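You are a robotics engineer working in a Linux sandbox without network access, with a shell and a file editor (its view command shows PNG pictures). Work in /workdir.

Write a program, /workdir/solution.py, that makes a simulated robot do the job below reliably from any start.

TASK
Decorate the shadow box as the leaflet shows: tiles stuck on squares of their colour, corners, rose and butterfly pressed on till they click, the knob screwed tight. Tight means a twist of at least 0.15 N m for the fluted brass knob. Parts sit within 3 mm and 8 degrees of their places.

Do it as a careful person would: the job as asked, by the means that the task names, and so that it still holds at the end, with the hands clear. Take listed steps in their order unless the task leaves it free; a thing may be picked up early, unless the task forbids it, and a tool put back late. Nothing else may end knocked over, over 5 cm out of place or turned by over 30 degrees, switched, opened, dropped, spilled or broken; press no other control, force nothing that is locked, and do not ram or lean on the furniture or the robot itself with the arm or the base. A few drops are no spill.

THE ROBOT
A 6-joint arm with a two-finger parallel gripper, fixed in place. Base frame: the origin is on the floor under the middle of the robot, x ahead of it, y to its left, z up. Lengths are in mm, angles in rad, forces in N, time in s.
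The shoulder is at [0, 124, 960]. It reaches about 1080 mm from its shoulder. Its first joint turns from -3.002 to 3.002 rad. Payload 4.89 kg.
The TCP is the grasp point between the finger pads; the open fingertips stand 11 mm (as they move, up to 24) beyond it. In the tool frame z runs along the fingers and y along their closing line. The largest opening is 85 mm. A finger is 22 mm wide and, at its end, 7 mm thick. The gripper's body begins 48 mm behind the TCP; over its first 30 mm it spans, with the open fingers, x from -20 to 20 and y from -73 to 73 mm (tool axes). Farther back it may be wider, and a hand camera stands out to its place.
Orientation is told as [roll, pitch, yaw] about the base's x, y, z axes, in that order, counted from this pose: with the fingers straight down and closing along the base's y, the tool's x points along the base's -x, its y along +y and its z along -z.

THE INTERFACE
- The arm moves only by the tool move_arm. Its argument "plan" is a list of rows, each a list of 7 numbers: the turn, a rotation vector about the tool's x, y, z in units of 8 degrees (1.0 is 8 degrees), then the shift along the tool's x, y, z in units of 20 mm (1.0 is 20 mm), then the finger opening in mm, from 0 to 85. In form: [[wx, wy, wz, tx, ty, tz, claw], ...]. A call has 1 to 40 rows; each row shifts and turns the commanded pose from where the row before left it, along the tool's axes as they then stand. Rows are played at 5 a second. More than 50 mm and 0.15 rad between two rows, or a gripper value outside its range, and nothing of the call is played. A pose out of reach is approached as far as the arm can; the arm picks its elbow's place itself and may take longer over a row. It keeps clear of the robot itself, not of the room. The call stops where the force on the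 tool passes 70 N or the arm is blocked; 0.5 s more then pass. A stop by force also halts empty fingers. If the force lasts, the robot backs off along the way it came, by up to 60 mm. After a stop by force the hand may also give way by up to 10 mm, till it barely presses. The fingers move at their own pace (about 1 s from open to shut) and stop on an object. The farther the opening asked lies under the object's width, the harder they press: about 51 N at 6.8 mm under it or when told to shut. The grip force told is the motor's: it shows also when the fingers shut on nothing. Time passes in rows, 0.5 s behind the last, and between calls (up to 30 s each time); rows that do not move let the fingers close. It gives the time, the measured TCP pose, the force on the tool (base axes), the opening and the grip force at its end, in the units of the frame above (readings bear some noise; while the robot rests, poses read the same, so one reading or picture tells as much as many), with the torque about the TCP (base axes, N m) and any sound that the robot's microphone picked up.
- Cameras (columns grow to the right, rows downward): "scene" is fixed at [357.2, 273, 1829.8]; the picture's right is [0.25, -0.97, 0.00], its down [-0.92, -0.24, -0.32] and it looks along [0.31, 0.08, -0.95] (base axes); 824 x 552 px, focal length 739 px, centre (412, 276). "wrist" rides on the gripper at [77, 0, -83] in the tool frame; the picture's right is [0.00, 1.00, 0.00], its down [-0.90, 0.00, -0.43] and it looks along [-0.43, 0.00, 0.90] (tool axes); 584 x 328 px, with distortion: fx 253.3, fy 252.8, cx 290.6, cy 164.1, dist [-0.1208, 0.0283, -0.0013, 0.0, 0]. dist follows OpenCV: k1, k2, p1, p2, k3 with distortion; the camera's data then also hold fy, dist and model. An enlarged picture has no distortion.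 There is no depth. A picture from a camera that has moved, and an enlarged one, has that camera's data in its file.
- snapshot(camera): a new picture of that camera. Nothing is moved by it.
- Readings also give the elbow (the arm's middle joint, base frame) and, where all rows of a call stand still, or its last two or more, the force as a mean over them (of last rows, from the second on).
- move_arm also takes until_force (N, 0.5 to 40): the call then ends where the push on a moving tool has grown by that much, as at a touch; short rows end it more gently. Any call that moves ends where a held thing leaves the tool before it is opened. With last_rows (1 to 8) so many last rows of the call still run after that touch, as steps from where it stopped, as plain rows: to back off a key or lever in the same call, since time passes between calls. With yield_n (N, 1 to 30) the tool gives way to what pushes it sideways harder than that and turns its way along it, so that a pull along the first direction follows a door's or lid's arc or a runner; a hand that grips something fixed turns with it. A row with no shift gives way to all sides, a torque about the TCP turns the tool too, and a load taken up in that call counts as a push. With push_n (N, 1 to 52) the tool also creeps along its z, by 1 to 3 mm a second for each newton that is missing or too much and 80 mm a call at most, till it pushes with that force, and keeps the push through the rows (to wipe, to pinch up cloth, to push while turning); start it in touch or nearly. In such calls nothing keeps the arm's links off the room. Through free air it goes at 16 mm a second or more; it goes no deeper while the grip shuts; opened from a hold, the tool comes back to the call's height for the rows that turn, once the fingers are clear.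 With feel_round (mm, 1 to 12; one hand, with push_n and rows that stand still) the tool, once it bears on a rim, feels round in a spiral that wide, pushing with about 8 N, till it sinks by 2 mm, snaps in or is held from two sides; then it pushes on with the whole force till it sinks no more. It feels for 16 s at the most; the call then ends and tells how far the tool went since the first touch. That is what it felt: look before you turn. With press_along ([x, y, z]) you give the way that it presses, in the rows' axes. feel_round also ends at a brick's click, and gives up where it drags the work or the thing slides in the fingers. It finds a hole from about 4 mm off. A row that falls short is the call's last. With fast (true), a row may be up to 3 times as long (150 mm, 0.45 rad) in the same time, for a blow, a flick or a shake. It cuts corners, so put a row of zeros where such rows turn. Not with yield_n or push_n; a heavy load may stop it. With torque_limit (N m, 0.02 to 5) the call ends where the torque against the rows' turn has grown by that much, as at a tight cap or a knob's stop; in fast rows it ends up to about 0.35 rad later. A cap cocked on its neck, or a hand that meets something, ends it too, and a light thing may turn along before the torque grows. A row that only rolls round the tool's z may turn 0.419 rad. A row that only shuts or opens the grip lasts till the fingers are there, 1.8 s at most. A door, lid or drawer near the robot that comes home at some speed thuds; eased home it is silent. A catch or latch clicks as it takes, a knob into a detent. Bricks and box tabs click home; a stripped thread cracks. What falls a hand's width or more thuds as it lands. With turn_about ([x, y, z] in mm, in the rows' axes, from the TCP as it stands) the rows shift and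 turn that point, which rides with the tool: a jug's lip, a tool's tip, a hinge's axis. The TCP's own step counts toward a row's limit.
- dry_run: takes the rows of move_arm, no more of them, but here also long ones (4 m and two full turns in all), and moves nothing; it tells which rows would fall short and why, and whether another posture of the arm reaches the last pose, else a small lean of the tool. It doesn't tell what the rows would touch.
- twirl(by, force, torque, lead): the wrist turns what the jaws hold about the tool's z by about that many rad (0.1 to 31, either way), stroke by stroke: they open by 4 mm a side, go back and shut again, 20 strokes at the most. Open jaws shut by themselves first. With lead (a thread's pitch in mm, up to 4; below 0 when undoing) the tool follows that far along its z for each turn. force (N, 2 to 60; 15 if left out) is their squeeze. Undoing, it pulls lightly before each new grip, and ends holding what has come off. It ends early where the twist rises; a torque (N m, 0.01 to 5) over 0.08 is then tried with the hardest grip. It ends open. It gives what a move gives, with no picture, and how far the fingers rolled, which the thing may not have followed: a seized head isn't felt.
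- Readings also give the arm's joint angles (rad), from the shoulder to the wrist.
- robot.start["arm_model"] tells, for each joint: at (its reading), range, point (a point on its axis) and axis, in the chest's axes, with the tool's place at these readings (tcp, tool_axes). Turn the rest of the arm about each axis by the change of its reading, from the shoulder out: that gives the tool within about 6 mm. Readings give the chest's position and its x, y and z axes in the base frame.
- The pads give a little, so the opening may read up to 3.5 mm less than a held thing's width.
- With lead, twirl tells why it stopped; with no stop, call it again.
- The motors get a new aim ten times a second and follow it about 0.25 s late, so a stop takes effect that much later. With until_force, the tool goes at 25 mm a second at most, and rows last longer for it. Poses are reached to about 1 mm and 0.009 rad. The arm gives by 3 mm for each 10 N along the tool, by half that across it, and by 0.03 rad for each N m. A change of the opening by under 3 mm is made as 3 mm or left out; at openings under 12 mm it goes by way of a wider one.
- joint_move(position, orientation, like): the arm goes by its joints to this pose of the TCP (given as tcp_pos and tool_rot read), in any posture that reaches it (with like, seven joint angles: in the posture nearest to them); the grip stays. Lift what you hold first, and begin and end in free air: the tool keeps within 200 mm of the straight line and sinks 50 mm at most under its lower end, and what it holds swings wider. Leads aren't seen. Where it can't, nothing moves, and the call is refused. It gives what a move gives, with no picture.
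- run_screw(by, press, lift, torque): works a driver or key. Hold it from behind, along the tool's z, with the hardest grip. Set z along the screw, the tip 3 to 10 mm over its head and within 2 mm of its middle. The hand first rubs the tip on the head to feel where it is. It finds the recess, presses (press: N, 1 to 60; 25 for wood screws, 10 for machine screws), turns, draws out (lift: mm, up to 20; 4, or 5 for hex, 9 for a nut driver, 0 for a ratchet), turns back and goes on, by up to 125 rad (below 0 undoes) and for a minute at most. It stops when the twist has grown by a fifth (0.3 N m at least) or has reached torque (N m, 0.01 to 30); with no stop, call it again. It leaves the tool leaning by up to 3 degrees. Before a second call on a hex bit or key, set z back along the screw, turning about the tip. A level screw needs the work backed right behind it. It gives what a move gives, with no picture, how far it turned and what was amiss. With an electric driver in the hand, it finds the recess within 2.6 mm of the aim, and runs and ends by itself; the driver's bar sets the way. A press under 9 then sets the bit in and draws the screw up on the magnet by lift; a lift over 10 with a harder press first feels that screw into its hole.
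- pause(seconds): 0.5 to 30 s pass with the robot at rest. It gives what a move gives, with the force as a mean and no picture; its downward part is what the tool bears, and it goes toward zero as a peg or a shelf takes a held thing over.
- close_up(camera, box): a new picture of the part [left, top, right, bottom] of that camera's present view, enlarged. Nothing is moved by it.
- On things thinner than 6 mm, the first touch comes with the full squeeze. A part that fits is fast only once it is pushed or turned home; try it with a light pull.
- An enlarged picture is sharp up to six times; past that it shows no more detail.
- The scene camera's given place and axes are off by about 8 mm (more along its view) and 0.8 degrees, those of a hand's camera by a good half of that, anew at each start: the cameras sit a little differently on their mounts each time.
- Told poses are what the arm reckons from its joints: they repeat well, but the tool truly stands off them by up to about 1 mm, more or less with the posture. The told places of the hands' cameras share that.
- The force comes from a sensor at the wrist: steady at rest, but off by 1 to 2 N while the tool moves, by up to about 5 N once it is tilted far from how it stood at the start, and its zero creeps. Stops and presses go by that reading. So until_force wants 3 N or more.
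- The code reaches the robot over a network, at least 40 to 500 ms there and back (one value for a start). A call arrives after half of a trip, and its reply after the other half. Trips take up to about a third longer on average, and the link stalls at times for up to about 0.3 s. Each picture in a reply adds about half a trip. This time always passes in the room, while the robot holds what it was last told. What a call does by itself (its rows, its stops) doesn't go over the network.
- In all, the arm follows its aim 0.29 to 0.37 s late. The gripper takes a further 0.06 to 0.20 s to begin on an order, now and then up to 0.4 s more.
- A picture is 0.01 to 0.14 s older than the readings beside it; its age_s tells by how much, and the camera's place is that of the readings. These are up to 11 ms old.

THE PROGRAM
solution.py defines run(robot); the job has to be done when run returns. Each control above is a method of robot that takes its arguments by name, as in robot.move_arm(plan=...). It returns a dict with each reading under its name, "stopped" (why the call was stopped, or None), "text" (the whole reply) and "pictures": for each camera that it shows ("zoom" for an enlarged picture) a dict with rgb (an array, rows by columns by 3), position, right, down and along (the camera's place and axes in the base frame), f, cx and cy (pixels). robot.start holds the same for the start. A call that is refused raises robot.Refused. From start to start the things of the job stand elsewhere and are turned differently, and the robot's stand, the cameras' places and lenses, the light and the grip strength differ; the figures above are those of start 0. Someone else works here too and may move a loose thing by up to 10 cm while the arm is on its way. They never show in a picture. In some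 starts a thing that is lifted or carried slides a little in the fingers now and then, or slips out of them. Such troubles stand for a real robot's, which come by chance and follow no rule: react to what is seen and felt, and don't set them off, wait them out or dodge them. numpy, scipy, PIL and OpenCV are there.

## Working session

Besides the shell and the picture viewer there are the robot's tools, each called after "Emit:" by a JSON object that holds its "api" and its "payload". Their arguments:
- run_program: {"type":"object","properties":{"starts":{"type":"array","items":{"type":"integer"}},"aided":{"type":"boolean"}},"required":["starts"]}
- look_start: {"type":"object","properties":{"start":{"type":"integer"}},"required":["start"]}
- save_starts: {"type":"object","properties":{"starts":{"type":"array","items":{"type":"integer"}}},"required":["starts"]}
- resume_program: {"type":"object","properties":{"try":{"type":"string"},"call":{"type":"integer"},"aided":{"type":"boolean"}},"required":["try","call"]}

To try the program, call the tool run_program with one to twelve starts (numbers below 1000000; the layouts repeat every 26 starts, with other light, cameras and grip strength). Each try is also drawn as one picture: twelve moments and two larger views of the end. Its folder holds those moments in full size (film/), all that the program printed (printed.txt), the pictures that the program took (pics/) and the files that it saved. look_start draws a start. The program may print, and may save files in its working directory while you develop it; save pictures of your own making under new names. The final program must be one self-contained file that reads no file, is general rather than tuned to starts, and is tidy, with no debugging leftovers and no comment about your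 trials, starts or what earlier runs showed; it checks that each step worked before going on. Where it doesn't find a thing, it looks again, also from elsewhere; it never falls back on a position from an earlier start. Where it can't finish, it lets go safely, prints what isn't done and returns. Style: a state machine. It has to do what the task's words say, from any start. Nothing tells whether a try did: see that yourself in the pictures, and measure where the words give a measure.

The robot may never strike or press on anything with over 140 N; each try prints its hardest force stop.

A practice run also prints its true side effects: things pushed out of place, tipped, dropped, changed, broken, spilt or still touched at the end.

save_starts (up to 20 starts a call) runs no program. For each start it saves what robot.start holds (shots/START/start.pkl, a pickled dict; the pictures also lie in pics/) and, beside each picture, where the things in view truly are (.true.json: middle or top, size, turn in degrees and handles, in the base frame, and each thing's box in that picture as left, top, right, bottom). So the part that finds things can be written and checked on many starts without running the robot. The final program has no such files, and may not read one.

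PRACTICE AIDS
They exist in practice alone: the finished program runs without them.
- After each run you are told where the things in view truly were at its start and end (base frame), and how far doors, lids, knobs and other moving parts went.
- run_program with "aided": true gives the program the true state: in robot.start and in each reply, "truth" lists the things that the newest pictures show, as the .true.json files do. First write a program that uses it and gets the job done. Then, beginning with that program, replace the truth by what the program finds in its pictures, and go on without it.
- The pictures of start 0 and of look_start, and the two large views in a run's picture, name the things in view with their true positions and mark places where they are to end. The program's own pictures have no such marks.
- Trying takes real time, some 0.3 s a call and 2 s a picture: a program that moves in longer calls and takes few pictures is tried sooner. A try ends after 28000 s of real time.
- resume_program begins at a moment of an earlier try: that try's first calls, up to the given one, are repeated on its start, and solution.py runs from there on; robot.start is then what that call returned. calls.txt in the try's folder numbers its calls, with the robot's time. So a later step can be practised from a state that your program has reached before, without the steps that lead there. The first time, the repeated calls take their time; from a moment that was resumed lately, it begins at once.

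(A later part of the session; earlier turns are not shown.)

Emit:
{"api": "run_program", "payload": {"starts": [167,169,171,172,173,174,175,176,177,178,179,180], "aided": true}}

```text
start 167: the program ran to its end; ended at 1702 s after 887 calls; force stops 1, the hardest at 70 N; side effects: none; picture: runs/027_start167/film.png
truly, at the start (base frame, mm): gessoed shadow box middle [558.0, 451.0, 758.0], turned -95.0 degrees; teal pearl tile middle [607.0, 275.0, 740.0], turned -63.0 degrees; pink pearl tile middle [562.0, 212.0, 743.0], turned 119.0 degrees; teal pearl tile middle [591.0, 123.0, 743.0], turned 147.0 degrees; pink pearl tile middle [687.0, 83.0, 743.0], turned -129.0 degrees; teal pearl tile middle [490.0, 101.0, 743.0], turned 169.0 degrees; pink pearl tile middle [745.0, 128.0, 739.0], turned -65.0 degrees; teal pearl tile middle [686.0, 224.0, 743.0], turned 170.0 degrees; pink pearl tile middle [509.0, 275.0, 740.0], turned -51.0 degrees; teal pearl tile middle [531.0, 53.0, 734.0], turned -175.0 degrees; pink pearl tile middle [508.0, 156.0, 743.0], turned -40.0 degrees; filigree corner middle [447.0, 861.0, 736.0], turned -115.0 degrees; filigree corner middle [436.0, 763.0, 742.0], turned -172.0 degrees; filigree corner middle [554.0, 876.0, 736.0], turned 180.0 degrees; filigree corner middle [434.0, 687.0, 740.0], turned 108.0 degrees; brass keyhole trim middle [718.0, 779.0, 742.0], turned -97.0 degrees
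truly, at the end (base frame, mm): gessoed shadow box middle [559.0, 451.0, 758.0], turned -95.0 degrees; teal pearl tile middle [454.0, 430.0, 771.0], turned 85.0 degrees; pink pearl tile middle [451.0, 400.0, 770.0], turned 85.0 degrees; teal pearl tile middle [626.0, 549.0, 770.0], turned 176.0 degrees; pink pearl tile middle [596.0, 552.0, 770.0], turned -95.0 degrees; teal pearl tile middle [459.0, 490.0, 771.0], turned 175.0 degrees; pink pearl tile middle [536.0, 558.0, 770.0], turned -95.0 degrees; teal pearl tile middle [566.0, 556.0, 770.0], turned 176.0 degrees; pink pearl tile middle [461.0, 520.0, 770.0], turned 86.0 degrees; teal pearl tile middle [507.0, 561.0, 771.0], turned -94.0 degrees; pink pearl tile middle [455.0, 460.0, 771.0], turned 85.0 degrees; filigree corner middle [465.0, 561.0, 772.0], turned -93.0 degrees; filigree corner middle [652.0, 341.0, 772.0], turned 86.0 degrees; filigree corner middle [669.0, 545.0, 772.0], turned 176.0 degrees; filigree corner middle [449.0, 358.0, 772.0], turned -4.0 degrees; brass keyhole trim middle [661.0, 443.0, 770.0], turned -94.0 degrees
PICK: the fingers did not get the corner
The box is decorated.
SCORE ['teal 2.6/-1/0', 'pink 2.4/0/0', 'teal 2.7/-1/0']

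start 169: the program ran to its end; ended at 1594 s after 843 calls; force stops 0; side effects: none; picture: runs/027_start169/film.png
truly, at the start (base frame, mm): gessoed shadow box middle [657.0, -82.0, 758.0], turned -2.0 degrees; teal pearl tile middle [720.0, -288.0, 743.0], turned -116.0 degrees; pink pearl tile middle [661.0, -323.0, 743.0], turned 152.0 degrees; teal pearl tile middle [822.0, -485.0, 740.0], turned -61.0 degrees; pink pearl tile middle [599.0, -444.0, 743.0], turned 5.0 degrees; teal pearl tile middle [808.0, -397.0, 743.0], turned 59.0 degrees; pink pearl tile middle [836.0, -353.0, 740.0], turned -71.0 degrees; teal pearl tile middle [792.0, -312.0, 743.0], turned -154.0 degrees; pink pearl tile middle [538.0, -413.0, 738.0], turned 170.0 degrees; teal pearl tile middle [716.0, -403.0, 743.0], turned 53.0 degrees; pink pearl tile middle [604.0, -383.0, 743.0], turned -30.0 degrees; filigree corner middle [552.0, 271.0, 746.0], turned -2.0 degrees; filigree corner middle [728.0, 324.0, 736.0], turned 96.0 degrees; filigree corner middle [627.0, 245.0, 744.0], turned 161.0 degrees; filigree corner middle [542.0, 146.0, 742.0], turned 26.0 degrees; brass keyhole trim middle [758.0, 130.0, 742.0], turned 40.0 degrees
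truly, at the end (base frame, mm): gessoed shadow box middle [657.0, -81.0, 758.0], turned -2.0 degrees; teal pearl tile middle [624.0, -183.0, 771.0], turned -92.0 degrees; pink pearl tile middle [714.0, -186.0, 770.0], turned 178.0 degrees; teal pearl tile middle [554.0, -77.0, 771.0], turned -92.0 degrees; pink pearl tile middle [557.0, -47.0, 770.0], turned 88.0 degrees; teal pearl tile middle [558.0, -17.0, 771.0], turned -2.0 degrees; pink pearl tile middle [554.0, -107.0, 770.0], turned -93.0 degrees; teal pearl tile middle [552.0, -135.0, 771.0], turned 178.0 degrees; pink pearl tile middle [653.0, -184.0, 771.0], turned 178.0 degrees; teal pearl tile middle [683.0, -186.0, 770.0], turned 87.0 degrees; pink pearl tile middle [593.0, -181.0, 771.0], turned -2.0 degrees; filigree corner middle [551.0, -179.0, 772.0], turned -3.0 degrees; filigree corner middle [755.0, -187.0, 772.0], turned 86.0 degrees; filigree corner middle [763.0, 16.0, 772.0], turned 179.0 degrees; filigree corner middle [560.0, 25.0, 772.0], turned -92.0 degrees; brass keyhole trim middle [662.0, 22.0, 770.0], turned -2.0 degrees
LOCATE: no teal tile lies where one seemed to
CHECK: the pink tile does not sit in its place
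LOCATE: no rose lies where one seemed to
The box is decorated.
SCORE ok

start 171: the program ran to its end; ended at 1387 s after 699 calls; force stops 0; side effects: none; picture: runs/027_start171/film.png
truly, at the start (base frame, mm): gessoed shadow box middle [574.0, 469.0, 758.0], turned -93.0 degrees; teal pearl tile middle [461.0, 265.0, 743.0], turned 52.0 degrees; pink pearl tile middle [608.0, 217.0, 743.0], turned 97.0 degrees; teal pearl tile middle [537.0, 131.0, 743.0], turned 148.0 degrees; pink pearl tile middle [708.0, 139.0, 743.0], turned 87.0 degrees; teal pearl tile middle [467.0, 108.0, 743.0], turned 22.0 degrees; pink pearl tile middle [590.0, 105.0, 743.0], turned 31.0 degrees; teal pearl tile middle [684.0, 277.0, 740.0], turned 116.0 degrees; pink pearl tile middle [628.0, 268.0, 742.0], turned -11.0 degrees; teal pearl tile middle [510.0, 182.0, 743.0], turned 99.0 degrees; pink pearl tile middle [638.0, 72.0, 743.0], turned 159.0 degrees; filigree corner middle [461.0, 795.0, 744.0], turned 101.0 degrees; filigree corner middle [510.0, 677.0, 744.0], turned -147.0 degrees; filigree corner middle [602.0, 789.0, 744.0], turned -57.0 degrees; filigree corner middle [627.0, 887.0, 736.0], turned 23.0 degrees; brass keyhole trim middle [711.0, 736.0, 742.0], turned -32.0 degrees
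truly, at the end (base frame, mm): gessoed shadow box middle [573.0, 469.0, 758.0], turned -93.0 degrees; teal pearl tile middle [639.0, 569.0, 770.0], turned -3.0 degrees; pink pearl tile middle [610.0, 571.0, 771.0], turned 86.0 degrees; teal pearl tile middle [579.0, 572.0, 770.0], turned 177.0 degrees; pink pearl tile middle [474.0, 535.0, 770.0], turned 87.0 degrees; teal pearl tile middle [517.0, 576.0, 771.0], turned -3.0 degrees; pink pearl tile middle [470.0, 475.0, 770.0], turned -3.0 degrees; teal pearl tile middle [471.0, 506.0, 771.0], turned -93.0 degrees; pink pearl tile middle [467.0, 415.0, 771.0], turned -3.0 degrees; teal pearl tile middle [468.0, 445.0, 770.0], turned 177.0 degrees; pink pearl tile middle [549.0, 574.0, 770.0], turned 177.0 degrees; filigree corner middle [670.0, 361.0, 772.0], turned 88.0 degrees; filigree corner middle [681.0, 565.0, 772.0], turned 176.0 degrees; filigree corner middle [477.0, 576.0, 772.0], turned -92.0 degrees; filigree corner middle [466.0, 372.0, 772.0], turned -3.0 degrees; brass keyhole trim middle [710.0, 737.0, 742.0], turned -36.0 degrees
LOCATE: no keyhole trim lies where one seemed to
DRAG: the fingertips met nothing
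LOCATE: no keyhole trim lies where one seemed to
DRAG: the fingertips met nothing
LOCATE: no keyhole trim lies where one seemed to
LOCATE: no keyhole trim lies where one seemed to
LOCATE: no keyhole trim lies where one seemed to
LOCATE: no keyhole trim lies where one seemed to
No keyhole trim is to be found.
Not done: keyhole trim, knob, rose, butterfly.
SCORE ['keyh 277.1/-57/0']

start 172: the program ran to its end; ended at 1636 s after 806 calls; force stops 0; side effects: none; picture: runs/027_start172/film.png
truly, at the start (base frame, mm): gessoed shadow box middle [562.0, 362.0, 758.0], turned -86.0 degrees; teal pearl tile middle [507.0, 173.0, 742.0], turned 57.0 degrees; pink pearl tile middle [624.0, 185.0, 734.0], turned 102.0 degrees; teal pearl tile middle [684.0, 74.0, 743.0], turned -40.0 degrees; pink pearl tile middle [706.0, -25.0, 743.0], turned 87.0 degrees; teal pearl tile middle [737.0, 26.0, 740.0], turned 100.0 degrees; pink pearl tile middle [490.0, 54.0, 743.0], turned -95.0 degrees; teal pearl tile middle [443.0, 56.0, 740.0], turned -152.0 degrees; pink pearl tile middle [441.0, 139.0, 739.0], turned 54.0 degrees; teal pearl tile middle [637.0, -39.0, 739.0], turned 150.0 degrees; pink pearl tile middle [564.0, -46.0, 734.0], turned 61.0 degrees; filigree corner middle [428.0, 739.0, 737.0], turned 87.0 degrees; filigree corner middle [469.0, 664.0, 744.0], turned -141.0 degrees; filigree corner middle [623.0, 782.0, 736.0], turned 59.0 degrees; filigree corner middle [643.0, 557.0, 744.0], turned -97.0 degrees; brass keyhole trim middle [799.0, 672.0, 734.0], turned 43.0 degrees
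truly, at the end (base frame, mm): gessoed shadow box middle [561.0, 361.0, 758.0], turned -86.0 degrees; teal pearl tile middle [614.0, 468.0, 770.0], turned 4.0 degrees; pink pearl tile middle [462.0, 295.0, 771.0], turned -176.0 degrees; teal pearl tile middle [556.0, 464.0, 770.0], turned 3.0 degrees; pink pearl tile middle [458.0, 355.0, 770.0], turned 94.0 degrees; teal pearl tile middle [461.0, 324.0, 771.0], turned -176.0 degrees; pink pearl tile middle [525.0, 461.0, 771.0], turned -86.0 degrees; teal pearl tile middle [457.0, 385.0, 770.0], turned -87.0 degrees; pink pearl tile middle [455.0, 415.0, 771.0], turned 93.0 degrees; teal pearl tile middle [495.0, 461.0, 771.0], turned 94.0 degrees; pink pearl tile middle [585.0, 466.0, 770.0], turned 4.0 degrees; filigree corner middle [466.0, 253.0, 772.0], turned 3.0 degrees; filigree corner middle [656.0, 470.0, 772.0], turned -177.0 degrees; filigree corner middle [669.0, 266.0, 772.0], turned 94.0 degrees; filigree corner middle [453.0, 457.0, 772.0], turned -86.0 degrees; brass keyhole trim middle [664.0, 368.0, 770.0], turned -87.0 degrees
The box is decorated.
SCORE ok

start 173: the program ran to its end; ended at 1650 s after 755 calls; force stops 0; side effects: none; picture: runs/027_start173/film.png
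truly, at the start (base frame, mm): gessoed shadow box middle [545.0, -325.0, 758.0], turned -136.0 degrees; teal pearl tile middle [480.0, -502.0, 734.0], turned -54.0 degrees; pink pearl tile middle [262.0, -440.0, 741.0], turned -76.0 degrees; teal pearl tile middle [425.0, -620.0, 743.0], turned 151.0 degrees; pink pearl tile middle [335.0, -604.0, 743.0], turned 148.0 degrees; teal pearl tile middle [276.0, -566.0, 743.0], turned 139.0 degrees; pink pearl tile middle [287.0, -482.0, 743.0], turned 171.0 degrees; teal pearl tile middle [409.0, -480.0, 743.0], turned -112.0 degrees; pink pearl tile middle [362.0, -450.0, 743.0], turned 152.0 degrees; teal pearl tile middle [223.0, -503.0, 743.0], turned 180.0 degrees; pink pearl tile middle [419.0, -675.0, 743.0], turned 14.0 degrees; filigree corner middle [696.0, -22.0, 744.0], turned 122.0 degrees; filigree corner middle [807.0, 3.0, 736.0], turned -155.0 degrees; filigree corner middle [889.0, -75.0, 736.0], turned 139.0 degrees; filigree corner middle [749.0, -90.0, 744.0], turned -14.0 degrees; brass keyhole trim middle [855.0, -258.0, 741.0], turned 144.0 degrees
truly, at the end (base frame, mm): gessoed shadow box middle [544.0, -324.0, 758.0], turned -136.0 degrees; teal pearl tile middle [660.0, -294.0, 771.0], turned 45.0 degrees; pink pearl tile middle [516.0, -208.0, 770.0], turned 44.0 degrees; teal pearl tile middle [451.0, -272.0, 770.0], turned 44.0 degrees; pink pearl tile middle [638.0, -273.0, 770.0], turned 134.0 degrees; teal pearl tile middle [577.0, -209.0, 770.0], turned 134.0 degrees; pink pearl tile middle [473.0, -251.0, 771.0], turned 135.0 degrees; teal pearl tile middle [494.0, -230.0, 771.0], turned -136.0 degrees; pink pearl tile middle [430.0, -293.0, 771.0], turned 134.0 degrees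; teal pearl tile middle [618.0, -252.0, 770.0], turned -135.0 degrees; pink pearl tile middle [597.0, -230.0, 770.0], turned 45.0 degrees; filigree corner middle [400.0, -323.0, 772.0], turned -46.0 degrees; filigree corner middle [689.0, -326.0, 772.0], turned 134.0 degrees; filigree corner middle [543.0, -468.0, 772.0], turned 45.0 degrees; filigree corner middle [546.0, -180.0, 772.0], turned -135.0 degrees; brass keyhole trim middle [616.0, -398.0, 770.0], turned -135.0 degrees
PICK: the keyhole trim is not where it was
The box is decorated.
SCORE ok

start 174: the program ran to its end; ended at 1668 s after 783 calls; force stops 0; side effects: none; picture: runs/027_start174/film.png
truly, at the start (base frame, mm): gessoed shadow box middle [564.0, 405.0, 758.0], turned -89.0 degrees; teal pearl tile middle [437.0, 89.0, 738.0], turned -173.0 degrees; pink pearl tile middle [438.0, 206.0, 739.0], turned 30.0 degrees; teal pearl tile middle [653.0, 73.0, 743.0], turned -140.0 degrees; pink pearl tile middle [717.0, 104.0, 743.0], turned -65.0 degrees; teal pearl tile middle [627.0, 13.0, 740.0], turned -55.0 degrees; pink pearl tile middle [668.0, 141.0, 743.0], turned -50.0 degrees; teal pearl tile middle [614.0, 224.0, 741.0], turned 169.0 degrees; pink pearl tile middle [577.0, 164.0, 743.0], turned 55.0 degrees; teal pearl tile middle [490.0, 82.0, 743.0], turned 173.0 degrees; pink pearl tile middle [532.0, 124.0, 743.0], turned -81.0 degrees; filigree corner middle [444.0, 662.0, 744.0], turned 88.0 degrees; filigree corner middle [631.0, 648.0, 744.0], turned 129.0 degrees; filigree corner middle [489.0, 816.0, 736.0], turned -156.0 degrees; filigree corner middle [574.0, 766.0, 744.0], turned -98.0 degrees; brass keyhole trim middle [745.0, 682.0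, 740.0], turned -5.0 degrees
truly, at the end (base frame, mm): gessoed shadow box middle [563.0, 405.0, 758.0], turned -89.0 degrees; teal pearl tile middle [500.0, 507.0, 770.0], turned -178.0 degrees; pink pearl tile middle [460.0, 402.0, 771.0], turned 91.0 degrees; teal pearl tile middle [620.0, 510.0, 770.0], turned -88.0 degrees; pink pearl tile middle [462.0, 343.0, 771.0], turned 2.0 degrees; teal pearl tile middle [560.0, 508.0, 770.0], turned 1.0 degrees; pink pearl tile middle [458.0, 462.0, 770.0], turned 2.0 degrees; teal pearl tile middle [460.0, 433.0, 770.0], turned 91.0 degrees; pink pearl tile middle [591.0, 509.0, 770.0], turned 92.0 degrees; teal pearl tile middle [461.0, 373.0, 770.0], turned -178.0 degrees; pink pearl tile middle [531.0, 507.0, 770.0], turned -88.0 degrees; filigree corner middle [668.0, 306.0, 772.0], turned 92.0 degrees; filigree corner middle [464.0, 301.0, 772.0], turned 0.0 degrees; filigree corner middle [662.0, 510.0, 772.0], turned -179.0 degrees; filigree corner middle [459.0, 505.0, 772.0], turned -87.0 degrees; brass keyhole trim middle [666.0, 408.0, 770.0], turned -89.0 degrees
PICK: the arm did not get there (stopped in row 6: the held thing left the tool; the commanded pose is now the measured one)
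LOCATE: no rose lies where one seemed to
The box is decorated.
SCORE ok

start 175: the program ran to its end; ended at 1576 s after 715 calls; force stops 0; side effects: none; picture: runs/027_start175/film.png
truly, at the start (base frame, mm): gessoed shadow box middle [515.0, 382.0, 758.0], turned -9.0 degrees; teal pearl tile middle [641.0, 195.0, 743.0], turned -86.0 degrees; pink pearl tile middle [384.0, 158.0, 734.0], turned 178.0 degrees; teal pearl tile middle [665.0, 58.0, 743.0], turned -101.0 degrees; pink pearl tile middle [424.0, 105.0, 743.0], turned 142.0 degrees; teal pearl tile middle [700.0, 140.0, 734.0], turned 124.0 degrees; pink pearl tile middle [538.0, 137.0, 743.0], turned -168.0 degrees; teal pearl tile middle [549.0, 200.0, 743.0], turned -60.0 degrees; pink pearl tile middle [467.0, 208.0, 743.0], turned 9.0 degrees; teal pearl tile middle [647.0, 127.0, 743.0], turned -27.0 degrees; pink pearl tile middle [548.0, 37.0, 743.0], turned 101.0 degrees; filigree corner middle [419.0, 718.0, 744.0], turned 60.0 degrees; filigree corner middle [395.0, 615.0, 744.0], turned 169.0 degrees; filigree corner middle [572.0, 738.0, 744.0], turned -40.0 degrees; filigree corner middle [487.0, 834.0, 736.0], turned 50.0 degrees; brass keyhole trim middle [645.0, 680.0, 742.0], turned -90.0 degrees
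truly, at the end (base frame, mm): gessoed shadow box middle [514.0, 382.0, 758.0], turned -9.0 degrees; teal pearl tile middle [468.0, 285.0, 771.0], turned -100.0 degrees; pink pearl tile middle [417.0, 428.0, 771.0], turned -99.0 degrees; teal pearl tile middle [412.0, 399.0, 770.0], turned -9.0 degrees; pink pearl tile middle [557.0, 271.0, 771.0], turned 171.0 degrees; teal pearl tile middle [422.0, 457.0, 771.0], turned 171.0 degrees; pink pearl tile middle [498.0, 280.0, 771.0], turned 171.0 degrees; teal pearl tile middle [527.0, 275.0, 770.0], turned -99.0 degrees; pink pearl tile middle [408.0, 369.0, 771.0], turned 80.0 degrees; teal pearl tile middle [403.0, 340.0, 771.0], turned -9.0 degrees; pink pearl tile middle [438.0, 290.0, 771.0], turned 81.0 degrees; filigree corner middle [598.0, 264.0, 772.0], turned 81.0 degrees; filigree corner middle [632.0, 466.0, 772.0], turned 171.0 degrees; filigree corner middle [431.0, 499.0, 772.0], turned -98.0 degrees; filigree corner middle [397.0, 298.0, 772.0], turned -9.0 degrees; brass keyhole trim middle [531.0, 484.0, 770.0], turned -10.0 degrees
LOCATE: no rose lies where one seemed to
LOCATE: no rose lies where one seemed to
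The box is decorated.
SCORE ok

start 176: the program ran to its end; ended at 1919 s after 886 calls; force stops 0; side effects: none; picture: runs/027_start176/film.png
truly, at the start (base frame, mm): gessoed shadow box middle [558.0, 392.0, 758.0], turned -91.0 degrees; teal pearl tile middle [506.0, 215.0, 743.0], turned -175.0 degrees; pink pearl tile middle [573.0, 215.0, 743.0], turned 64.0 degrees; teal pearl tile middle [641.0, 114.0, 743.0], turned 156.0 degrees; pink pearl tile middle [710.0, 135.0, 743.0], turned -37.0 degrees; teal pearl tile middle [467.0, 67.0, 743.0], turned -95.0 degrees; pink pearl tile middle [594.0, 40.0, 743.0], turned -161.0 degrees; teal pearl tile middle [482.0, 173.0, 743.0], turned -1.0 degrees; pink pearl tile middle [618.0, 219.0, 743.0], turned -62.0 degrees; teal pearl tile middle [590.0, 87.0, 743.0], turned -90.0 degrees; pink pearl tile middle [514.0, 3.0, 734.0], turned 170.0 degrees; filigree corner middle [461.0, 671.0, 744.0], turned -38.0 degrees; filigree corner middle [463.0, 830.0, 736.0], turned 66.0 degrees; filigree corner middle [545.0, 835.0, 736.0], turned 75.0 degrees; filigree corner middle [543.0, 663.0, 744.0], turned -180.0 degrees; brass keyhole trim middle [739.0, 726.0, 740.0], turned 117.0 degrees
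truly, at the end (base frame, mm): gessoed shadow box middle [563.0, 399.0, 758.0], turned -87.0 degrees; teal pearl tile middle [498.0, 499.0, 770.0], turned -177.0 degrees; pink pearl tile middle [463.0, 334.0, 771.0], turned 93.0 degrees; teal pearl tile middle [461.0, 364.0, 771.0], turned -87.0 degrees; pink pearl tile middle [587.0, 504.0, 770.0], turned 3.0 degrees; teal pearl tile middle [558.0, 503.0, 770.0], turned -87.0 degrees; pink pearl tile middle [527.0, 500.0, 770.0], turned -177.0 degrees; teal pearl tile middle [618.0, 505.0, 770.0], turned 3.0 degrees; pink pearl tile middle [460.0, 394.0, 770.0], turned -87.0 degrees; teal pearl tile middle [458.0, 423.0, 770.0], turned 3.0 degrees; pink pearl tile middle [458.0, 454.0, 771.0], turned -87.0 degrees; filigree corner middle [456.0, 496.0, 772.0], turned -87.0 degrees; filigree corner middle [670.0, 302.0, 772.0], turned 93.0 degrees; filigree corner middle [466.0, 292.0, 772.0], turned 2.0 degrees; filigree corner middle [660.0, 506.0, 772.0], turned -177.0 degrees; brass keyhole trim middle [666.0, 404.0, 770.0], turned -87.0 degrees
The box is decorated.
SCORE ok

start 177: the program ran to its end; ended at 1553 s after 755 calls; force stops 0; side effects: none; picture: runs/027_start177/film.png
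truly, at the start (base frame, mm): gessoed shadow box middle [619.0, 154.0, 758.0], turned -85.0 degrees; teal pearl tile middle [491.0, -198.0, 739.0], turned 170.0 degrees; pink pearl tile middle [611.0, -50.0, 743.0], turned -80.0 degrees; teal pearl tile middle [556.0, -199.0, 743.0], turned -68.0 degrees; pink pearl tile middle [735.0, -108.0, 743.0], turned -98.0 degrees; teal pearl tile middle [788.0, -167.0, 740.0], turned -59.0 degrees; pink pearl tile middle [746.0, -228.0, 743.0], turned 39.0 degrees; teal pearl tile middle [492.0, -85.0, 740.0], turned -56.0 degrees; pink pearl tile middle [680.0, -22.0, 739.0], turned -92.0 degrees; teal pearl tile middle [625.0, -238.0, 740.0], turned 139.0 degrees; pink pearl tile middle [549.0, -249.0, 734.0], turned -16.0 degrees; filigree corner middle [480.0, 447.0, 740.0], turned 106.0 degrees; filigree corner middle [582.0, 578.0, 736.0], turned 145.0 degrees; filigree corner middle [675.0, 528.0, 745.0], turned -138.0 degrees; filigree corner middle [589.0, 416.0, 744.0], turned -57.0 degrees; brass keyhole trim middle [847.0, 479.0, 734.0], turned 14.0 degrees
truly, at the end (base frame, mm): gessoed shadow box middle [618.0, 154.0, 758.0], turned -85.0 degrees; teal pearl tile middle [550.0, 251.0, 770.0], turned -175.0 degrees; pink pearl tile middle [640.0, 259.0, 770.0], turned -85.0 degrees; teal pearl tile middle [513.0, 174.0, 770.0], turned 5.0 degrees; pink pearl tile middle [580.0, 254.0, 770.0], turned -85.0 degrees; teal pearl tile middle [668.0, 261.0, 770.0], turned -85.0 degrees; pink pearl tile middle [516.0, 145.0, 770.0], turned 5.0 degrees; teal pearl tile middle [518.0, 115.0, 770.0], turned -86.0 degrees; pink pearl tile middle [510.0, 204.0, 771.0], turned 95.0 degrees; teal pearl tile middle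 [609.0, 256.0, 771.0], turned -175.0 degrees; pink pearl tile middle [521.0, 85.0, 770.0], turned 5.0 degrees; filigree corner middle [525.0, 43.0, 772.0], turned 5.0 degrees; filigree corner middle [728.0, 61.0, 772.0], turned 95.0 degrees; filigree corner middle [711.0, 264.0, 772.0], turned -175.0 degrees; filigree corner middle [508.0, 247.0, 772.0], turned -84.0 degrees; brass keyhole trim middle [721.0, 163.0, 770.0], turned -85.0 degrees
The box is decorated.
SCORE ok

start 178: the program ran to its end; ended at 1666 s after 834 calls; force stops 0; side effects: none; picture: runs/027_start178/film.png
truly, at the start (base frame, mm): gessoed shadow box middle [513.0, 438.0, 758.0], turned -88.0 degrees; teal pearl tile middle [472.0, 262.0, 743.0], turned -27.0 degrees; pink pearl tile middle [407.0, 233.0, 743.0], turned -2.0 degrees; teal pearl tile middle [642.0, 142.0, 743.0], turned 3.0 degrees; pink pearl tile middle [510.0, 79.0, 743.0], turned 162.0 degrees; teal pearl tile middle [672.0, 193.0, 743.0], turned 91.0 degrees; pink pearl tile middle [642.0, 83.0, 743.0], turned 86.0 degrees; teal pearl tile middle [447.0, 220.0, 743.0], turned 27.0 degrees; pink pearl tile middle [389.0, 168.0, 734.0], turned -90.0 degrees; teal pearl tile middle [627.0, 186.0, 743.0], turned -20.0 degrees; pink pearl tile middle [593.0, 60.0, 739.0], turned 14.0 degrees; filigree corner middle [435.0, 785.0, 744.0], turned -90.0 degrees; filigree corner middle [498.0, 667.0, 744.0], turned 48.0 degrees; filigree corner middle [439.0, 879.0, 736.0], turned -77.0 degrees; filigree corner middle [530.0, 764.0, 744.0], turned 119.0 degrees; brass keyhole trim middle [672.0, 779.0, 742.0], turned 104.0 degrees
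truly, at the end (base frame, mm): gessoed shadow box middle [511.0, 437.0, 758.0], turned -88.0 degrees; teal pearl tile middle [566.0, 543.0, 770.0], turned 2.0 degrees; pink pearl tile middle [410.0, 373.0, 770.0], turned 2.0 degrees; teal pearl tile middle [446.0, 538.0, 771.0], turned 3.0 degrees; pink pearl tile middle [407.0, 433.0, 771.0], turned -178.0 degrees; teal pearl tile middle [506.0, 540.0, 770.0], turned 93.0 degrees; pink pearl tile middle [477.0, 539.0, 770.0], turned 93.0 degrees; teal pearl tile middle [408.0, 403.0, 770.0], turned 93.0 degrees; pink pearl tile middle [536.0, 541.0, 770.0], turned -88.0 degrees; teal pearl tile middle [405.0, 463.0, 770.0], turned 92.0 degrees; pink pearl tile middle [407.0, 493.0, 770.0], turned 93.0 degrees; filigree corner middle [608.0, 543.0, 772.0], turned -178.0 degrees; filigree corner middle [413.0, 331.0, 772.0], turned 2.0 degrees; filigree corner middle [405.0, 535.0, 772.0], turned -87.0 degrees; filigree corner middle [617.0, 340.0, 772.0], turned 93.0 degrees; brass keyhole trim middle [613.0, 441.0, 770.0], turned -88.0 degrees
PICK: the arm did not get there (stopped in row 5: the held thing left the tool; the commanded pose is now the measured one)
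LAY_DOWN: the arm did not get there (stopped in row 6: the held thing left the tool; the commanded pose is now the measured one)
The box is decorated.
SCORE ok

start 179: the program ran to its end; ended at 1595 s after 792 calls; force stops 0; side effects: none; picture: runs/027_start179/film.png
truly, at the start (base frame, mm): gessoed shadow box middle [666.0, 417.0, 758.0], turned -91.0 degrees; teal pearl tile middle [687.0, 234.0, 739.0], turned 45.0 degrees; pink pearl tile middle [539.0, 109.0, 739.0], turned 87.0 degrees; teal pearl tile middle [730.0, 13.0, 740.0], turned -77.0 degrees; pink pearl tile middle [705.0, 61.0, 743.0], turned 126.0 degrees; teal pearl tile middle [773.0, 149.0, 743.0], turned 37.0 degrees; pink pearl tile middle [770.0, 65.0, 743.0], turned -71.0 degrees; teal pearl tile middle [600.0, 232.0, 739.0], turned 29.0 degrees; pink pearl tile middle [626.0, 176.0, 743.0], turned -9.0 degrees; teal pearl tile middle [569.0, 55.0, 743.0], turned 131.0 degrees; pink pearl tile middle [814.0, 124.0, 743.0], turned 79.0 degrees; filigree corner middle [570.0, 761.0, 744.0], turned -63.0 degrees; filigree corner middle [566.0, 686.0, 744.0], turned -150.0 degrees; filigree corner middle [730.0, 649.0, 744.0], turned -99.0 degrees; filigree corner middle [577.0, 610.0, 744.0], turned -94.0 degrees; brass keyhole trim middle [795.0, 680.0, 742.0], turned -90.0 degrees
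truly, at the end (base frame, mm): gessoed shadow box middle [667.0, 417.0, 758.0], turned -90.0 degrees; teal pearl tile middle [667.0, 520.0, 770.0], turned -1.0 degrees; pink pearl tile middle [564.0, 417.0, 770.0], turned 180.0 degrees; teal pearl tile middle [564.0, 388.0, 770.0], turned 89.0 degrees; pink pearl tile middle [638.0, 520.0, 770.0], turned 90.0 degrees; teal pearl tile middle [564.0, 448.0, 771.0], turned -1.0 degrees; pink pearl tile middle [564.0, 478.0, 770.0], turned 0.0 degrees; teal pearl tile middle [607.0, 521.0, 771.0], turned 90.0 degrees; pink pearl tile middle [564.0, 359.0, 770.0], turned 0.0 degrees; teal pearl tile middle [728.0, 520.0, 771.0], turned 179.0 degrees; pink pearl tile middle [697.0, 520.0, 771.0], turned 90.0 degrees; filigree corner middle [564.0, 316.0, 772.0], turned 0.0 degrees; filigree corner middle [769.0, 519.0, 772.0], turned 178.0 degrees; filigree corner middle [565.0, 520.0, 772.0], turned -90.0 degrees; filigree corner middle [768.0, 315.0, 772.0], turned 90.0 degrees; brass keyhole trim middle [770.0, 417.0, 770.0], turned -90.0 degrees
The box is decorated.
SCORE ok

start 180: the program ran to its end; ended at 1707 s after 782 calls; force stops 0; side effects: none; picture: runs/027_start180/film.png
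truly, at the start (base frame, mm): gessoed shadow box middle [571.0, 462.0, 758.0], turned -93.0 degrees; teal pearl tile middle [434.0, 188.0, 734.0], turned 78.0 degrees; pink pearl tile middle [499.0, 256.0, 743.0], turned -150.0 degrees; teal pearl tile middle [761.0, 197.0, 734.0], turned 101.0 degrees; pink pearl tile middle [620.0, 207.0, 743.0], turned 83.0 degrees; teal pearl tile middle [500.0, 55.0, 738.0], turned 133.0 degrees; teal pearl tile middle [437.0, 133.0, 739.0], turned 49.0 degrees; pink pearl tile middle [446.0, 91.0, 741.0], turned -174.0 degrees; teal pearl tile middle [705.0, 162.0, 743.0], turned 28.0 degrees; pink pearl tile middle [562.0, 109.0, 743.0], turned -35.0 degrees; filigree corner middle [468.0, 890.0, 736.0], turned 52.0 degrees; filigree corner middle [459.0, 687.0, 744.0], turned -158.0 degrees; filigree corner middle [560.0, 821.0, 744.0], turned -69.0 degrees; filigree corner middle [542.0, 713.0, 744.0], turned -180.0 degrees; brass keyhole trim middle [759.0, 786.0, 734.0], turned 85.0 degrees; fluted brass knob middle [569.0, 658.0, 754.0], turned 90.0 degrees
truly, at the end (base frame, mm): gessoed shadow box middle [571.0, 463.0, 758.0], turned -93.0 degrees; teal pearl tile middle [470.0, 498.0, 771.0], turned 177.0 degrees; pink pearl tile middle [471.0, 528.0, 770.0], turned -93.0 degrees; teal pearl tile middle [577.0, 566.0, 770.0], turned 177.0 degrees; pink pearl tile middle [465.0, 408.0, 771.0], turned 87.0 degrees; teal pearl tile middle [516.0, 568.0, 771.0], turned 177.0 degrees; pink pearl tile middle [468.0, 469.0, 771.0], turned -93.0 degrees; teal pearl tile middle [467.0, 438.0, 771.0], turned 87.0 degrees; pink pearl tile middle [546.0, 567.0, 771.0], turned 177.0 degrees; teal pearl tile middle [637.0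, 562.0, 770.0], turned -3.0 degrees; pink pearl tile middle [607.0, 564.0, 770.0], turned -3.0 degrees; filigree corner middle [464.0, 366.0, 772.0], turned -3.0 degrees; filigree corner middle [678.0, 559.0, 772.0], turned 178.0 degrees; filigree corner middle [475.0, 570.0, 772.0], turned -92.0 degrees; filigree corner middle [667.0, 355.0, 772.0], turned 87.0 degrees; brass keyhole trim middle [756.0, 749.0, 734.0], turned 77.0 degrees
No keyhole trim is to be found.
Not done: keyhole trim, knob, rose, butterfly.
SCORE ['keyh 305.0/-170/0', 'knob 205.7/-0/0']
```

```bash
cd /workdir; grep -n "keyh" runs/027_start171/log.txt | grep -v survey | cut -c1-170 | head -30; grep -n -A2 "DRAG" runs/027_start171/log.txt | cut -c1-170 | tail -9; echo; grep "survey #" runs/027_start180/log.txt | cut -c1-260 | sed -n '1,2p;5,8p'
```

```text
257:LOCATE #573 keyhole trim
258:   locate[114] #577 keyhole trim agree 0.00 [712.4 733.6 731.7] yaw 149 tilt 4.2 | truth d [ 1.21 -2.24 -7.34] yaw -179.2 tilt 0
259:  !! locate Setback('no keyhole trim lies where one seemed to') w 85.1
262:LOCATE #581 keyhole trim
263:   locate[115] #585 keyhole trim agree 0.99 [711.4 735.3 737.6] yaw 149 tilt 0.0 | truth d [ 0.41 -0.73 -1.38] yaw -179.5 tilt 0
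269:LOCATE #592 keyhole trim
270:   locate[116] #596 keyhole trim agree 0.00 [712.3 733.8 731.7] yaw -33 tilt 4.2 | truth d [ 1.12 -3.05 -7.27] yaw 0.7 tilt 0
271:  !! locate Setback('no keyhole trim lies where one seemed to') w 85.1
274:LOCATE #600 keyhole trim
275:   locate[117] #604 keyhole trim agree 0.99 [711.4 735.4 737.3] yaw -34 tilt 0.0 | truth d [ 0.43 -1.61 -1.74] yaw 0.4 tilt 0
317:LOCATE #647 keyhole trim
318:   locate[118] #651 keyhole trim agree 0.07 [732.5 856.6 753.1] yaw 17 tilt 16.9 
319:  !! locate Setback('no keyhole trim lies where one seemed to') w 85.1
322:LOCATE #655 keyhole trim
323:   locate[119] #659 keyhole trim agree 0.24 [738.2 885.9 731.5] yaw 153 tilt 0.0 
324:  !! locate Setback('no keyhole trim lies where one seemed to') w 85.1
327:LOCATE #663 keyhole trim
328:   locate[120] #667 keyhole trim agree 0.21 [739.9 882.4 739.6] yaw -29 tilt 11.7 
329:  !! locate Setback('no keyhole trim lies where one seemed to') w 85.1
332:LOCATE #671 keyhole trim
333:   locate[121] #675 keyhole trim agree 0.24 [736.2 884.6 733.4] yaw 153 tilt 11.1 
334:  !! locate Setback('no keyhole trim lies where one seemed to') w 85.1
352:SCORE teal 2.0/-0/0 pink 0.8/-0/0 teal 0.6/-0/0 pink 1.7/1/0 teal 0.8/-0/0 pink 0.9/-0/0 teal 1.7/-0/0 pink 0.6/-0/0 teal 0.8/-0/0 pink 0.6/-0/0 corn 0.7/-1/0 corn 1.
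264:  DRAG #585 
265-   drag tooltilt 26 [-21.65 -12.5    0.     0.     0.     0.8 ] to [685.13 691.97 737.62]
266-  !! drag Setback('the fingertips met nothing') w 0.0
--
276:  DRAG #604 
277-   drag tooltilt 26 [-21.65 -12.5    0.     0.     0.     0.8 ] to [683.98 692.28 737.26]
278-  !! drag Setback('the fingertips met nothing') w 0.0

   survey #19 butt(46,333)0.85 knob(-19,208)0.83 corn(-119,429)0.80 rose(44,252)0.75 corn(-35,376)0.67 corn(-126,246)0.63 corn(-37,268)0.57
   survey #21 knob(-19,208)0.88 butt(45,333)0.88 keyh(168,334)0.87 rose(44,252)0.85 corn(-119,429)0.80 corn(-35,376)0.67 corn(-126,246)0.63 corn(-37,268)0.57 corn(364,353)0.50
   survey #409 knob(-19,208)0.88 butt(45,333)0.88 keyh(168,334)0.87 rose(44,252)0.85 corn(-119,429)0.80 corn(-35,376)0.67 corn(-126,246)0.63 corn(-37,268)0.57 corn(364,353)0.50
   survey #411 knob(-19,208)0.88 butt(45,333)0.88 keyh(168,334)0.87 rose(44,252)0.85 corn(-119,429)0.80 corn(-35,376)0.67 corn(-126,246)0.63 corn(-37,268)0.57 corn(364,353)0.50
   survey #413 butt(45,333)0.88 keyh(168,334)0.87 knob(-19,210)0.81 corn(-119,429)0.80 pink(-91,-195)0.77 rose(44,253)0.72 corn(-35,376)0.67 corn(-126,246)0.63 corn(-37,268)0.57 corn(364,353)0.50
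   survey #695 butt(45,333)0.88 knob(-19,208)0.88 keyh(179,288)0.87 rose(44,252)0.86 corn(363,350)0.53
```

```bash
cd /workdir; cat src/40* src/60*; sed -n 1,200p src/50* | sed -n '1,75p'
```

```text
# ---------------------------------------------------------------- pictures

class Picture:
    """A picture without distortion, and the pose of the camera that took it."""

    def __init__(self, data, correction=np.eye(4), white=(1, 1, 1)):
        u, _, v = np.linalg.svd(np.column_stack([data["right"], data["down"], data["along"]]))
        self.told = frame(data["position"], u @ v)
        self.pose = self.told @ correction
        self.f = data["f"]
        self.centre = np.array([data["cx"], data["cy"]])
        self.rgb = np.asarray(data["rgb"], np.float32) / np.float32(white)
        self.hidden = np.zeros(self.rgb.shape[:2], np.uint8)

    @property
    def tool(self):
        return self.told @ inverse(MOUNT)

    def project(self, points):
        local = apply(inverse(self.pose), points)
        return self.f * local[..., :2] / np.maximum(local[..., 2:], 1.0) + self.centre

    def rays(self, pixels):
        flat = (np.asarray(pixels, float) - self.centre) / self.f
        return unit(np.concatenate([flat, np.ones_like(flat[..., :1])], -1)) @ self.pose[:3, :3].T

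    def at_height(self, pixels, height):
        rays = self.rays(pixels)
        return self.pose[:3, 3] + rays * (height - self.pose[2, 3]) / rays[..., 2:]

    def scale_at(self, point):
        """Pixels for each millimetre."""
        return self.f / apply(inverse(self.pose), point)[2]

    def shows(self, pixels, margin=0):
        size = np.array(self.rgb.shape[1::-1])
        return np.all((pixels >= margin) & (pixels <= size - 1 - margin), axis=-1)

    def hide(self, points):
        """Marks what lies behind a convex body as not to be relied on."""
        pixels = np.int32(np.clip(self.project(points), -9999, 9999))
        cv2.fillConvexPoly(self.hidden, cv2.convexHull(pixels), 1)

    def clear(self, pixels):
        column, row = np.int32(np.clip(pixels, 0, np.array(self.hidden.shape[::-1]) - 1)).T
        return self.shows(pixels, 4) & (self.hidden[row, column].T == 0)

    def plan_view(self, image, plane, half, cell):
        """An image of this picture laid on a plane (rows along its x); zero where it is hidden."""
        ticks = np.arange(-round(half / cell), round(half / cell) + 1) * cell
        pixels = self.project(apply(plane, grid(ticks, ticks, [0]))).reshape(len(ticks), -1, 2)
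        smooth = blur(image, 0.4 * cell * abs(self.scale_at(plane[:3, 3])))
        return sample(smooth, pixels) * self.clear(pixels)


def blur(image, sigma):
    return cv2.GaussianBlur(image, (0, 0), float(np.clip(sigma, 0.3, 30)))


def sample(image, pixels):
    pixels = np.clip(pixels, -9999, 9999).astype(np.float32)
    return cv2.remap(image, pixels[..., 0], pixels[..., 1], cv2.INTER_LINEAR,
                     borderMode=cv2.BORDER_REPLICATE)


class HandCamera:
    def __init__(self, robot, arm):
        self.robot = robot
        self.arm = arm
        self.lens = robot.start["pictures"]["wrist"]
        self.correction = np.eye(4)
        self.white = np.ones(3)

    def look(self, point, radius):
        """An enlarged picture that holds a ball of this radius round the point."""
        lens = self.lens
        size = np.array(lens["rgb"].shape[1::-1], float)
        local = apply(inverse(self.arm.pose @ MOUNT @ self.correction), point)
        flat = local[:2] / local[2]
        r2 = flat @ flat
        middle = [lens["cx"], lens["cy"]] + lens["f"] * flat * (
            1 + lens["dist"][0] * r2 + lens["dist"][1] * r2 * r2)
        half = size / size[1] * np.clip(lens["f"] * radius / local[2], size[1] / 12, size[1] / 2)
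        middle = np.clip(middle, half, size - half)
        box = np.clip(np.r_[middle - half, middle + half], 0, np.r_[size, size])
        reply = self.robot.close_up(camera="wrist", box=box.tolist())
        picture = Picture(reply["pictures"]["zoom"], self.correction, self.white)
        self.arm.agree_with(picture.tool)
        inner, tip = self.arm.width / 2 - 0.7, tip_length(self.arm.width) + 1
        pad = grid([-12, 12], [inner, inner + 10], [tip, tip - 40])
        back = grid([-12, 12], [inner + 16], [tip - 20])
        link = grid([-18, 18], [inner + 5, inner + 30], [tip - 36, -50])
        for body, side in product((np.vstack([pad, back]), link), (-1, 1)):
            picture.hide(apply(picture.tool, body * [1, side, 1]))
        return picture


# ---------------------------------------------------------------- measuring poses

def silhouette(shape, project, size):
    """The mask of a shape whose points the given function takes to pixels."""
    mask = np.zeros(size, np.uint8)
    for solid in shape.solids:
        rings = np.int32(np.clip(project(solid), -9999, 9999) * 16)
        for ring in rings:
            cv2.fillPoly(mask, [ring], 1, shift=4)
        beside = np.roll(rings, 1, axis=1)
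        for wall in np.stack([rings[:-1], rings[1:], beside[1:], beside[:-1]], 2).reshape(-1, 4, 2):
            cv2.fillConvexPoly(mask, wall, 1, shift=4)
    return mask


class View:
    """A picture made ready for fitting an outline; the second colour serves where the first shows no edge."""

    def __init__(self, picture, colours):
        self.picture = picture
        self.scores = [np.float32(colour_score(picture, colour)) for colour in colours]
        self.sharp = blur(picture.rgb, 0.7)

    def mask(self, shape, pose):
        return silhouette(shape, lambda points: self.picture.project(apply(pose, points)), self.sharp.shape[:2])

    def outline(self, shape, pose):
        """Points of the shape that lie on its outline, with the outward direction in the picture."""
        mask = self.mask(shape, pose)
        contours = cv2.findContours(mask, cv2.RETR_LIST, cv2.CHAIN_APPROX_NONE)[0]
        rim = np.vstack(contours or [np.zeros((0, 1, 2), int)])[::3, 0]
        rim = rim[self.picture.clear(rim)]
        slope = np.gradient(blur(np.float32(mask), 2))
        normals = -unit(np.stack([s[rim[:, 1], rim[:, 0]] for s in slope[::-1]], 1))
        pixels = self.picture.project(apply(pose, shape.points))
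        near = cKDTree(pixels).query(rim + normals, k=3)[1]
        outermost = np.einsum("nkd,nd->nk", pixels[near], normals).argmax(1)
        return shape.points[near[np.arange(len(rim)), outermost]], normals

    def edges(self, shape, pose, width):
        """Where the picture has the shape's edges: points, normals, pixels and weights."""
        picture = self.picture
        scale = picture.scale_at(apply(pose, shape.middle))
        points, normals = self.outline(shape, pose)
        outer = len(points)
        fine = width < 0.7
        for ring, tangents in shape.marks if fine else ():
            way = unit(picture.project(apply(pose, ring + tangents)) - picture.project(apply(pose, ring)))
            points, normals = np.vstack([points, ring]), np.vstack([normals, way[:, ::-1] * [1, -1]])
        pixels = picture.project(apply(pose, points))
        if not outer:
            return points, normals, pixels, np.zeros(len(points))
        spread = max(width * scale, 1.2)
        steps = np.linspace(-3, 3, 37) * spread
        lines = pixels[:, None] + normals[:, None] * steps[:, None]
        steps = (steps[1:] + steps[:-1]) / 2
        window = np.exp(-0.5 * (steps / spread) ** 2)
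        fall, weights = 0, np.zeros(len(points))
        for score in self.scores:
            profiles = sample(blur(score, max(0.3 * spread, 1.0)), lines)
            fall = fall + np.maximum(-np.diff(profiles, axis=1), 0) * (1 - weights[:, None])
            weights = ramp(fall @ window, 0.03, 0.3)
        if fine:
            contrast = np.linalg.norm(np.diff(sample(self.sharp, lines), axis=1), axis=2)
            fall[outer:], weights[outer:] = 1, ramp(contrast[outer:] @ window, 8, 40)
            fall = fall * contrast
        strength = fall ** 2 * window + 1e-12
        offsets = strength @ steps / strength.sum(1)
        return points, normals / scale, pixels + normals * offsets[:, None], weights * picture.clear(pixels)

    def agreement(self, shape, pose):
        """The share of the shape's visible outline that the picture bears out."""
        points, normals, pixels, weights = self.edges(shape, pose, 0.65)
        expected = self.picture.project(apply(pose, points))
        misses = abs(np.sum((pixels - expected) * normals, axis=1))
        return float(weights @ ramp(misses, 1.1, 0.5) / max(self.picture.clear(expected).sum(), 15))


def fit(shape, views, pose, freedom, reach=3.0, expected=None):
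    """The pose that lays the shape's outline on the pictures, and how well it then agrees.

    Each row of freedom is a step (shift and turn, in base axes) by which the pose may well be off;
    reach is how far from the first guess edges are looked for.
    """
    expected = pose if expected is None else expected
    amounts = np.linalg.lstsq(freedom.T, difference(pose, expected), rcond=None)[0]
    for width in np.r_[np.geomspace(max(reach, 0.8), 0.8, int(2 + 2 * reach)), 0.6, 0.45, 0.35, 0.3]:
        pose = nudged(expected, amounts @ freedom)
        normal, right = np.eye(len(amounts)), -amounts
        for view in views:
            points, normals, pixels, weights = view.edges(shape, pose, width)
            seen = [np.sum((view.picture.project(apply(nudged(pose, step), points)) - pixels) * normals, 1)
                    for step in np.vstack([np.zeros(6), freedom * 1e-3])]
            slopes = (np.array(seen[1:]) - seen[0]) * 1e3
            weights = weights / (1 + (2 * seen[0] / width) ** 2) / (2 * width) ** 2
            normal = normal + (slopes * weights) @ slopes.T
            right = right - (slopes * weights) @ seen[0]
        amounts = amounts + np.linalg.solve(normal, right)
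    pose = nudged(expected, amounts @ freedom)
    return pose, min(view.agreement(shape, pose) for view in views)


# ---------------------------------------------------------------- finding things

def ramp(value, zero, one):
    return np.clip((value - zero) / (one - zero), 0, 1)


def chroma(rgb, sigma=0.8):
    """How much redder and how much bluer than green each pixel is, as logarithms."""
    logs = np.log(blur(rgb, sigma) + 3)
    return logs[..., 0] - logs[..., 1], logs[..., 2] - logs[..., 1]


def tile_score(picture, tint, top_only):
    """A tile's colour without thin printed lines, or else without its darker sides, which mirror the ground."""
    if not top_only:
        return cv2.morphologyEx(tint, cv2.MORPH_OPEN, cv2.getStructuringElement(cv2.MORPH_ELLIPSE, (15, 15)))
    light = blur(picture.rgb.max(2), 0.8)
    typical = np.average(light, weights=tint ** 4 * light ** 2 + 1e-6)
    return tint * np.minimum(light / typical, 1.05) ** 2


def colour_score(picture, colour):
    """For each pixel, how much it looks like this material."""
    red, blue = chroma(picture.rgb)
    if colour.startswith("teal"):
        tint = ramp(-red, 0.12, 0.26) * ramp(blue - 0.3 * red, -0.05, 0.03)
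        return tile_score(picture, tint, colour.endswith("top"))
    if colour.startswith("pink"):
        tint = ramp(red, 0.06, 0.16) * ramp(blue + 0.45 * red, -0.04, 0.06) * ramp(red - blue, -0.05, 0.05)
        return tile_score(picture, tint, colour.endswith("top"))
    if colour == "purple":
        return ramp(blue - np.maximum(red, 0), 0.08, 0.26)
    if colour == "copper":
        return ramp(red + 0.5 * blue, 0.14, 0.26) * ramp(-blue, 0.05, 0.2)
    if colour == "brass":
        return ramp(-blue - 1.9 * red, 0.0, 0.2) * ramp(-blue, 0.28, 0.48) * ramp(red, -0.02, 0.06)
    if colour == "pewter":
        return ramp(abs(red + blue - 0.06), 0.12, 0.05) * ramp(abs(red - blue), 0.4, 0.15)
    if colour == "wood":
        return ramp(red, 0.06, 0.18) * ramp(-blue, 0.08, 0.22)
    if colour == "white":
        return ramp(picture.rgb[..., 2] / np.percentile(picture.rgb[..., 2], 99), 0.6, 0.85)
    return {"light": 1, "dark": -1}[colour] * np.log(blur(picture.rgb.mean(2), 0.8) + 10)


def match(plan, plane, cell, outlines, rim, yaws, count=1, apart=20.0):
    """Places where a plan view is high inside the outlines and low just round them, best first."""
    reach = int((max(np.linalg.norm(o, axis=1).max() for o in outlines) + rim) / cell) + 2
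    best = np.full(plan.shape, -np.inf, np.float32)
    best_yaw = np.zeros(plan.shape, np.float32)
    for yaw in yaws:
        inside = np.zeros((2 * reach + 1,) * 2, np.uint8)
        polygons = [(o @ rotation(UP * yaw)[:2, :2].T / cell + reach)[:, ::-1] for o in outlines]
        cv2.fillPoly(inside, [np.int32(np.round(o * 16)) for o in polygons], 1, shift=4)
        around = (inside == 0) & (ndimage.distance_transform_edt(inside == 0) <= rim / cell)
        kernel = np.float32(inside / inside.sum() - around / around.sum())
        value = cv2.filter2D(np.float32(plan), -1, kernel, borderType=cv2.BORDER_CONSTANT)
        best_yaw[value > best] = yaw
        best = np.maximum(best, value)
    found = []
    for _ in range(count):
        row, column = np.unravel_index(np.argmax(best), best.shape)
        place = np.r_[(np.array([row, column]) - plan.shape[0] // 2) * cell, 0]
        found.append((float(best[row, column]), plane @ frame(place, yaw=best_yaw[row, column])))
        cv2.circle(best, (int(column), int(row)), int(apart / cell), -1.0, -1)
    return found


def find_frame(picture, plane, half, yaws):
    """The box's white square frame, near a plane at the height of its top."""
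    plan = picture.plan_view(colour_score(picture, "white"), plane, half, 4.0)
    return match(plan, plane, 4.0, [rectangle(BOX_HALF), rectangle(BOX_OPENING)], 14, yaws)[0]


def find_boards(picture, plane, half, cell, yaws, sides=(-1, 1)):
```

```bash
cd /workdir; awk '/^LOCATE.*keyhole/{f=1} f' runs/027_start180/log.txt | grep -v "survey #\|SEARCH" | cut -c1-170 | head -24; cat dev/ov.py; python3 dev/ov.py 027_start171 370 114 115
```

```text
LOCATE #625 keyhole trim
   locate[118] #629 keyhole trim agree 0.98 [758.4 786.4 729.6] yaw 85 tilt 0.0 | truth d [-0.64  0.4  -1.36] yaw 0.0 tilt 0
  DRAG #629 
   drag tooltilt 34 [ -0. -45.   0.   0.   0.   0.] to [758.36 741.4  729.64]
   #635 move_arm {'push_n': 5.0} z760.5 F [0.5, 3.6, 6.7] M [-0.09, 0.01, 0.05] w 0.0 
LOCATE #636 keyhole trim
   locate[119] #640 keyhole trim agree 0.99 [757.  742.5 729.4] yaw 85 tilt 0.0 | truth d [-1.01  0.46 -1.58] yaw 0.2 tilt 0
  DRAG #640 
   drag tooltilt 43 [ 21.65 -12.5    0.     0.     0.     0.4 ] to [762.86 728.11 729.42]
   #647 move_arm {'push_n': 5.0} z758.7 F [0.1, 1.6, 4.6] M [-0.17, 0.25, -0.06] w 0.0 
LOCATE #648 keyhole trim
   locate[120] #652 keyhole trim agree 0.97 [770.1 732.1 729.2] yaw -85 tilt 0.0 | truth d [ 0.06  1.06 -1.77] yaw 179.6 tilt 0
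  DRAG #652 
   drag tooltilt 34 [-21.65  12.5    0.     0.     0.     0.  ] to [748.41 744.56 729.23]
   #658 move_arm {'push_n': 5.0} z760.6 F [3.0, -0.1, 5.5] M [-0.19, 0.03, 0.0] w 0.0 
LOCATE #659 keyhole trim
   locate[121] #663 keyhole trim agree 0.79 [750.2 743.8 729. ] yaw -85 tilt 0.0 | truth d [ 0.15  0.82 -2.04] yaw 179.8 tilt 0
  DRAG #663 
   drag tooltilt 34 [ -0.  -25.    0.    0.    0.    0.4] to [765.41 723.26 728.96]
   #669 move_arm {'push_n': 5.0} z759.9 F [1.4, 3.7, 4.7] M [-0.11, 0.01, -0.07] w 0.0 
LOCATE #670 keyhole trim
   locate[122] #674 keyhole trim agree 0.87 [754.5 723.  729.5] yaw -78 tilt 0.0 | truth d [-0.51  1.01 -1.5 ] yaw -179.7 tilt 0
  DRAG #674 
   drag tooltilt 43 [ 0. 25.  0.  0.  0.  0.] to [754.49 748.01 729.5 ]
exec(open('/workdir/dev/lib.py').read())
d=RUN(sys.argv[1]); size=int(sys.argv[2]); ims=[];names=[]
for i in map(int,sys.argv[3:]):
    f=d['fits'][i]
    for v in views_of(f):
        v.picture.rgb[v.picture.hidden>0]+=np.float32([0,0,40])
        ims.append(overlay(v,globals()[f['shape']],f['pose'],1.5,size,1.2)); names.append(f"{i} {f['agree']:.2f}")
montage(ims,'tmp/a.png',1500//size,0,names)
```

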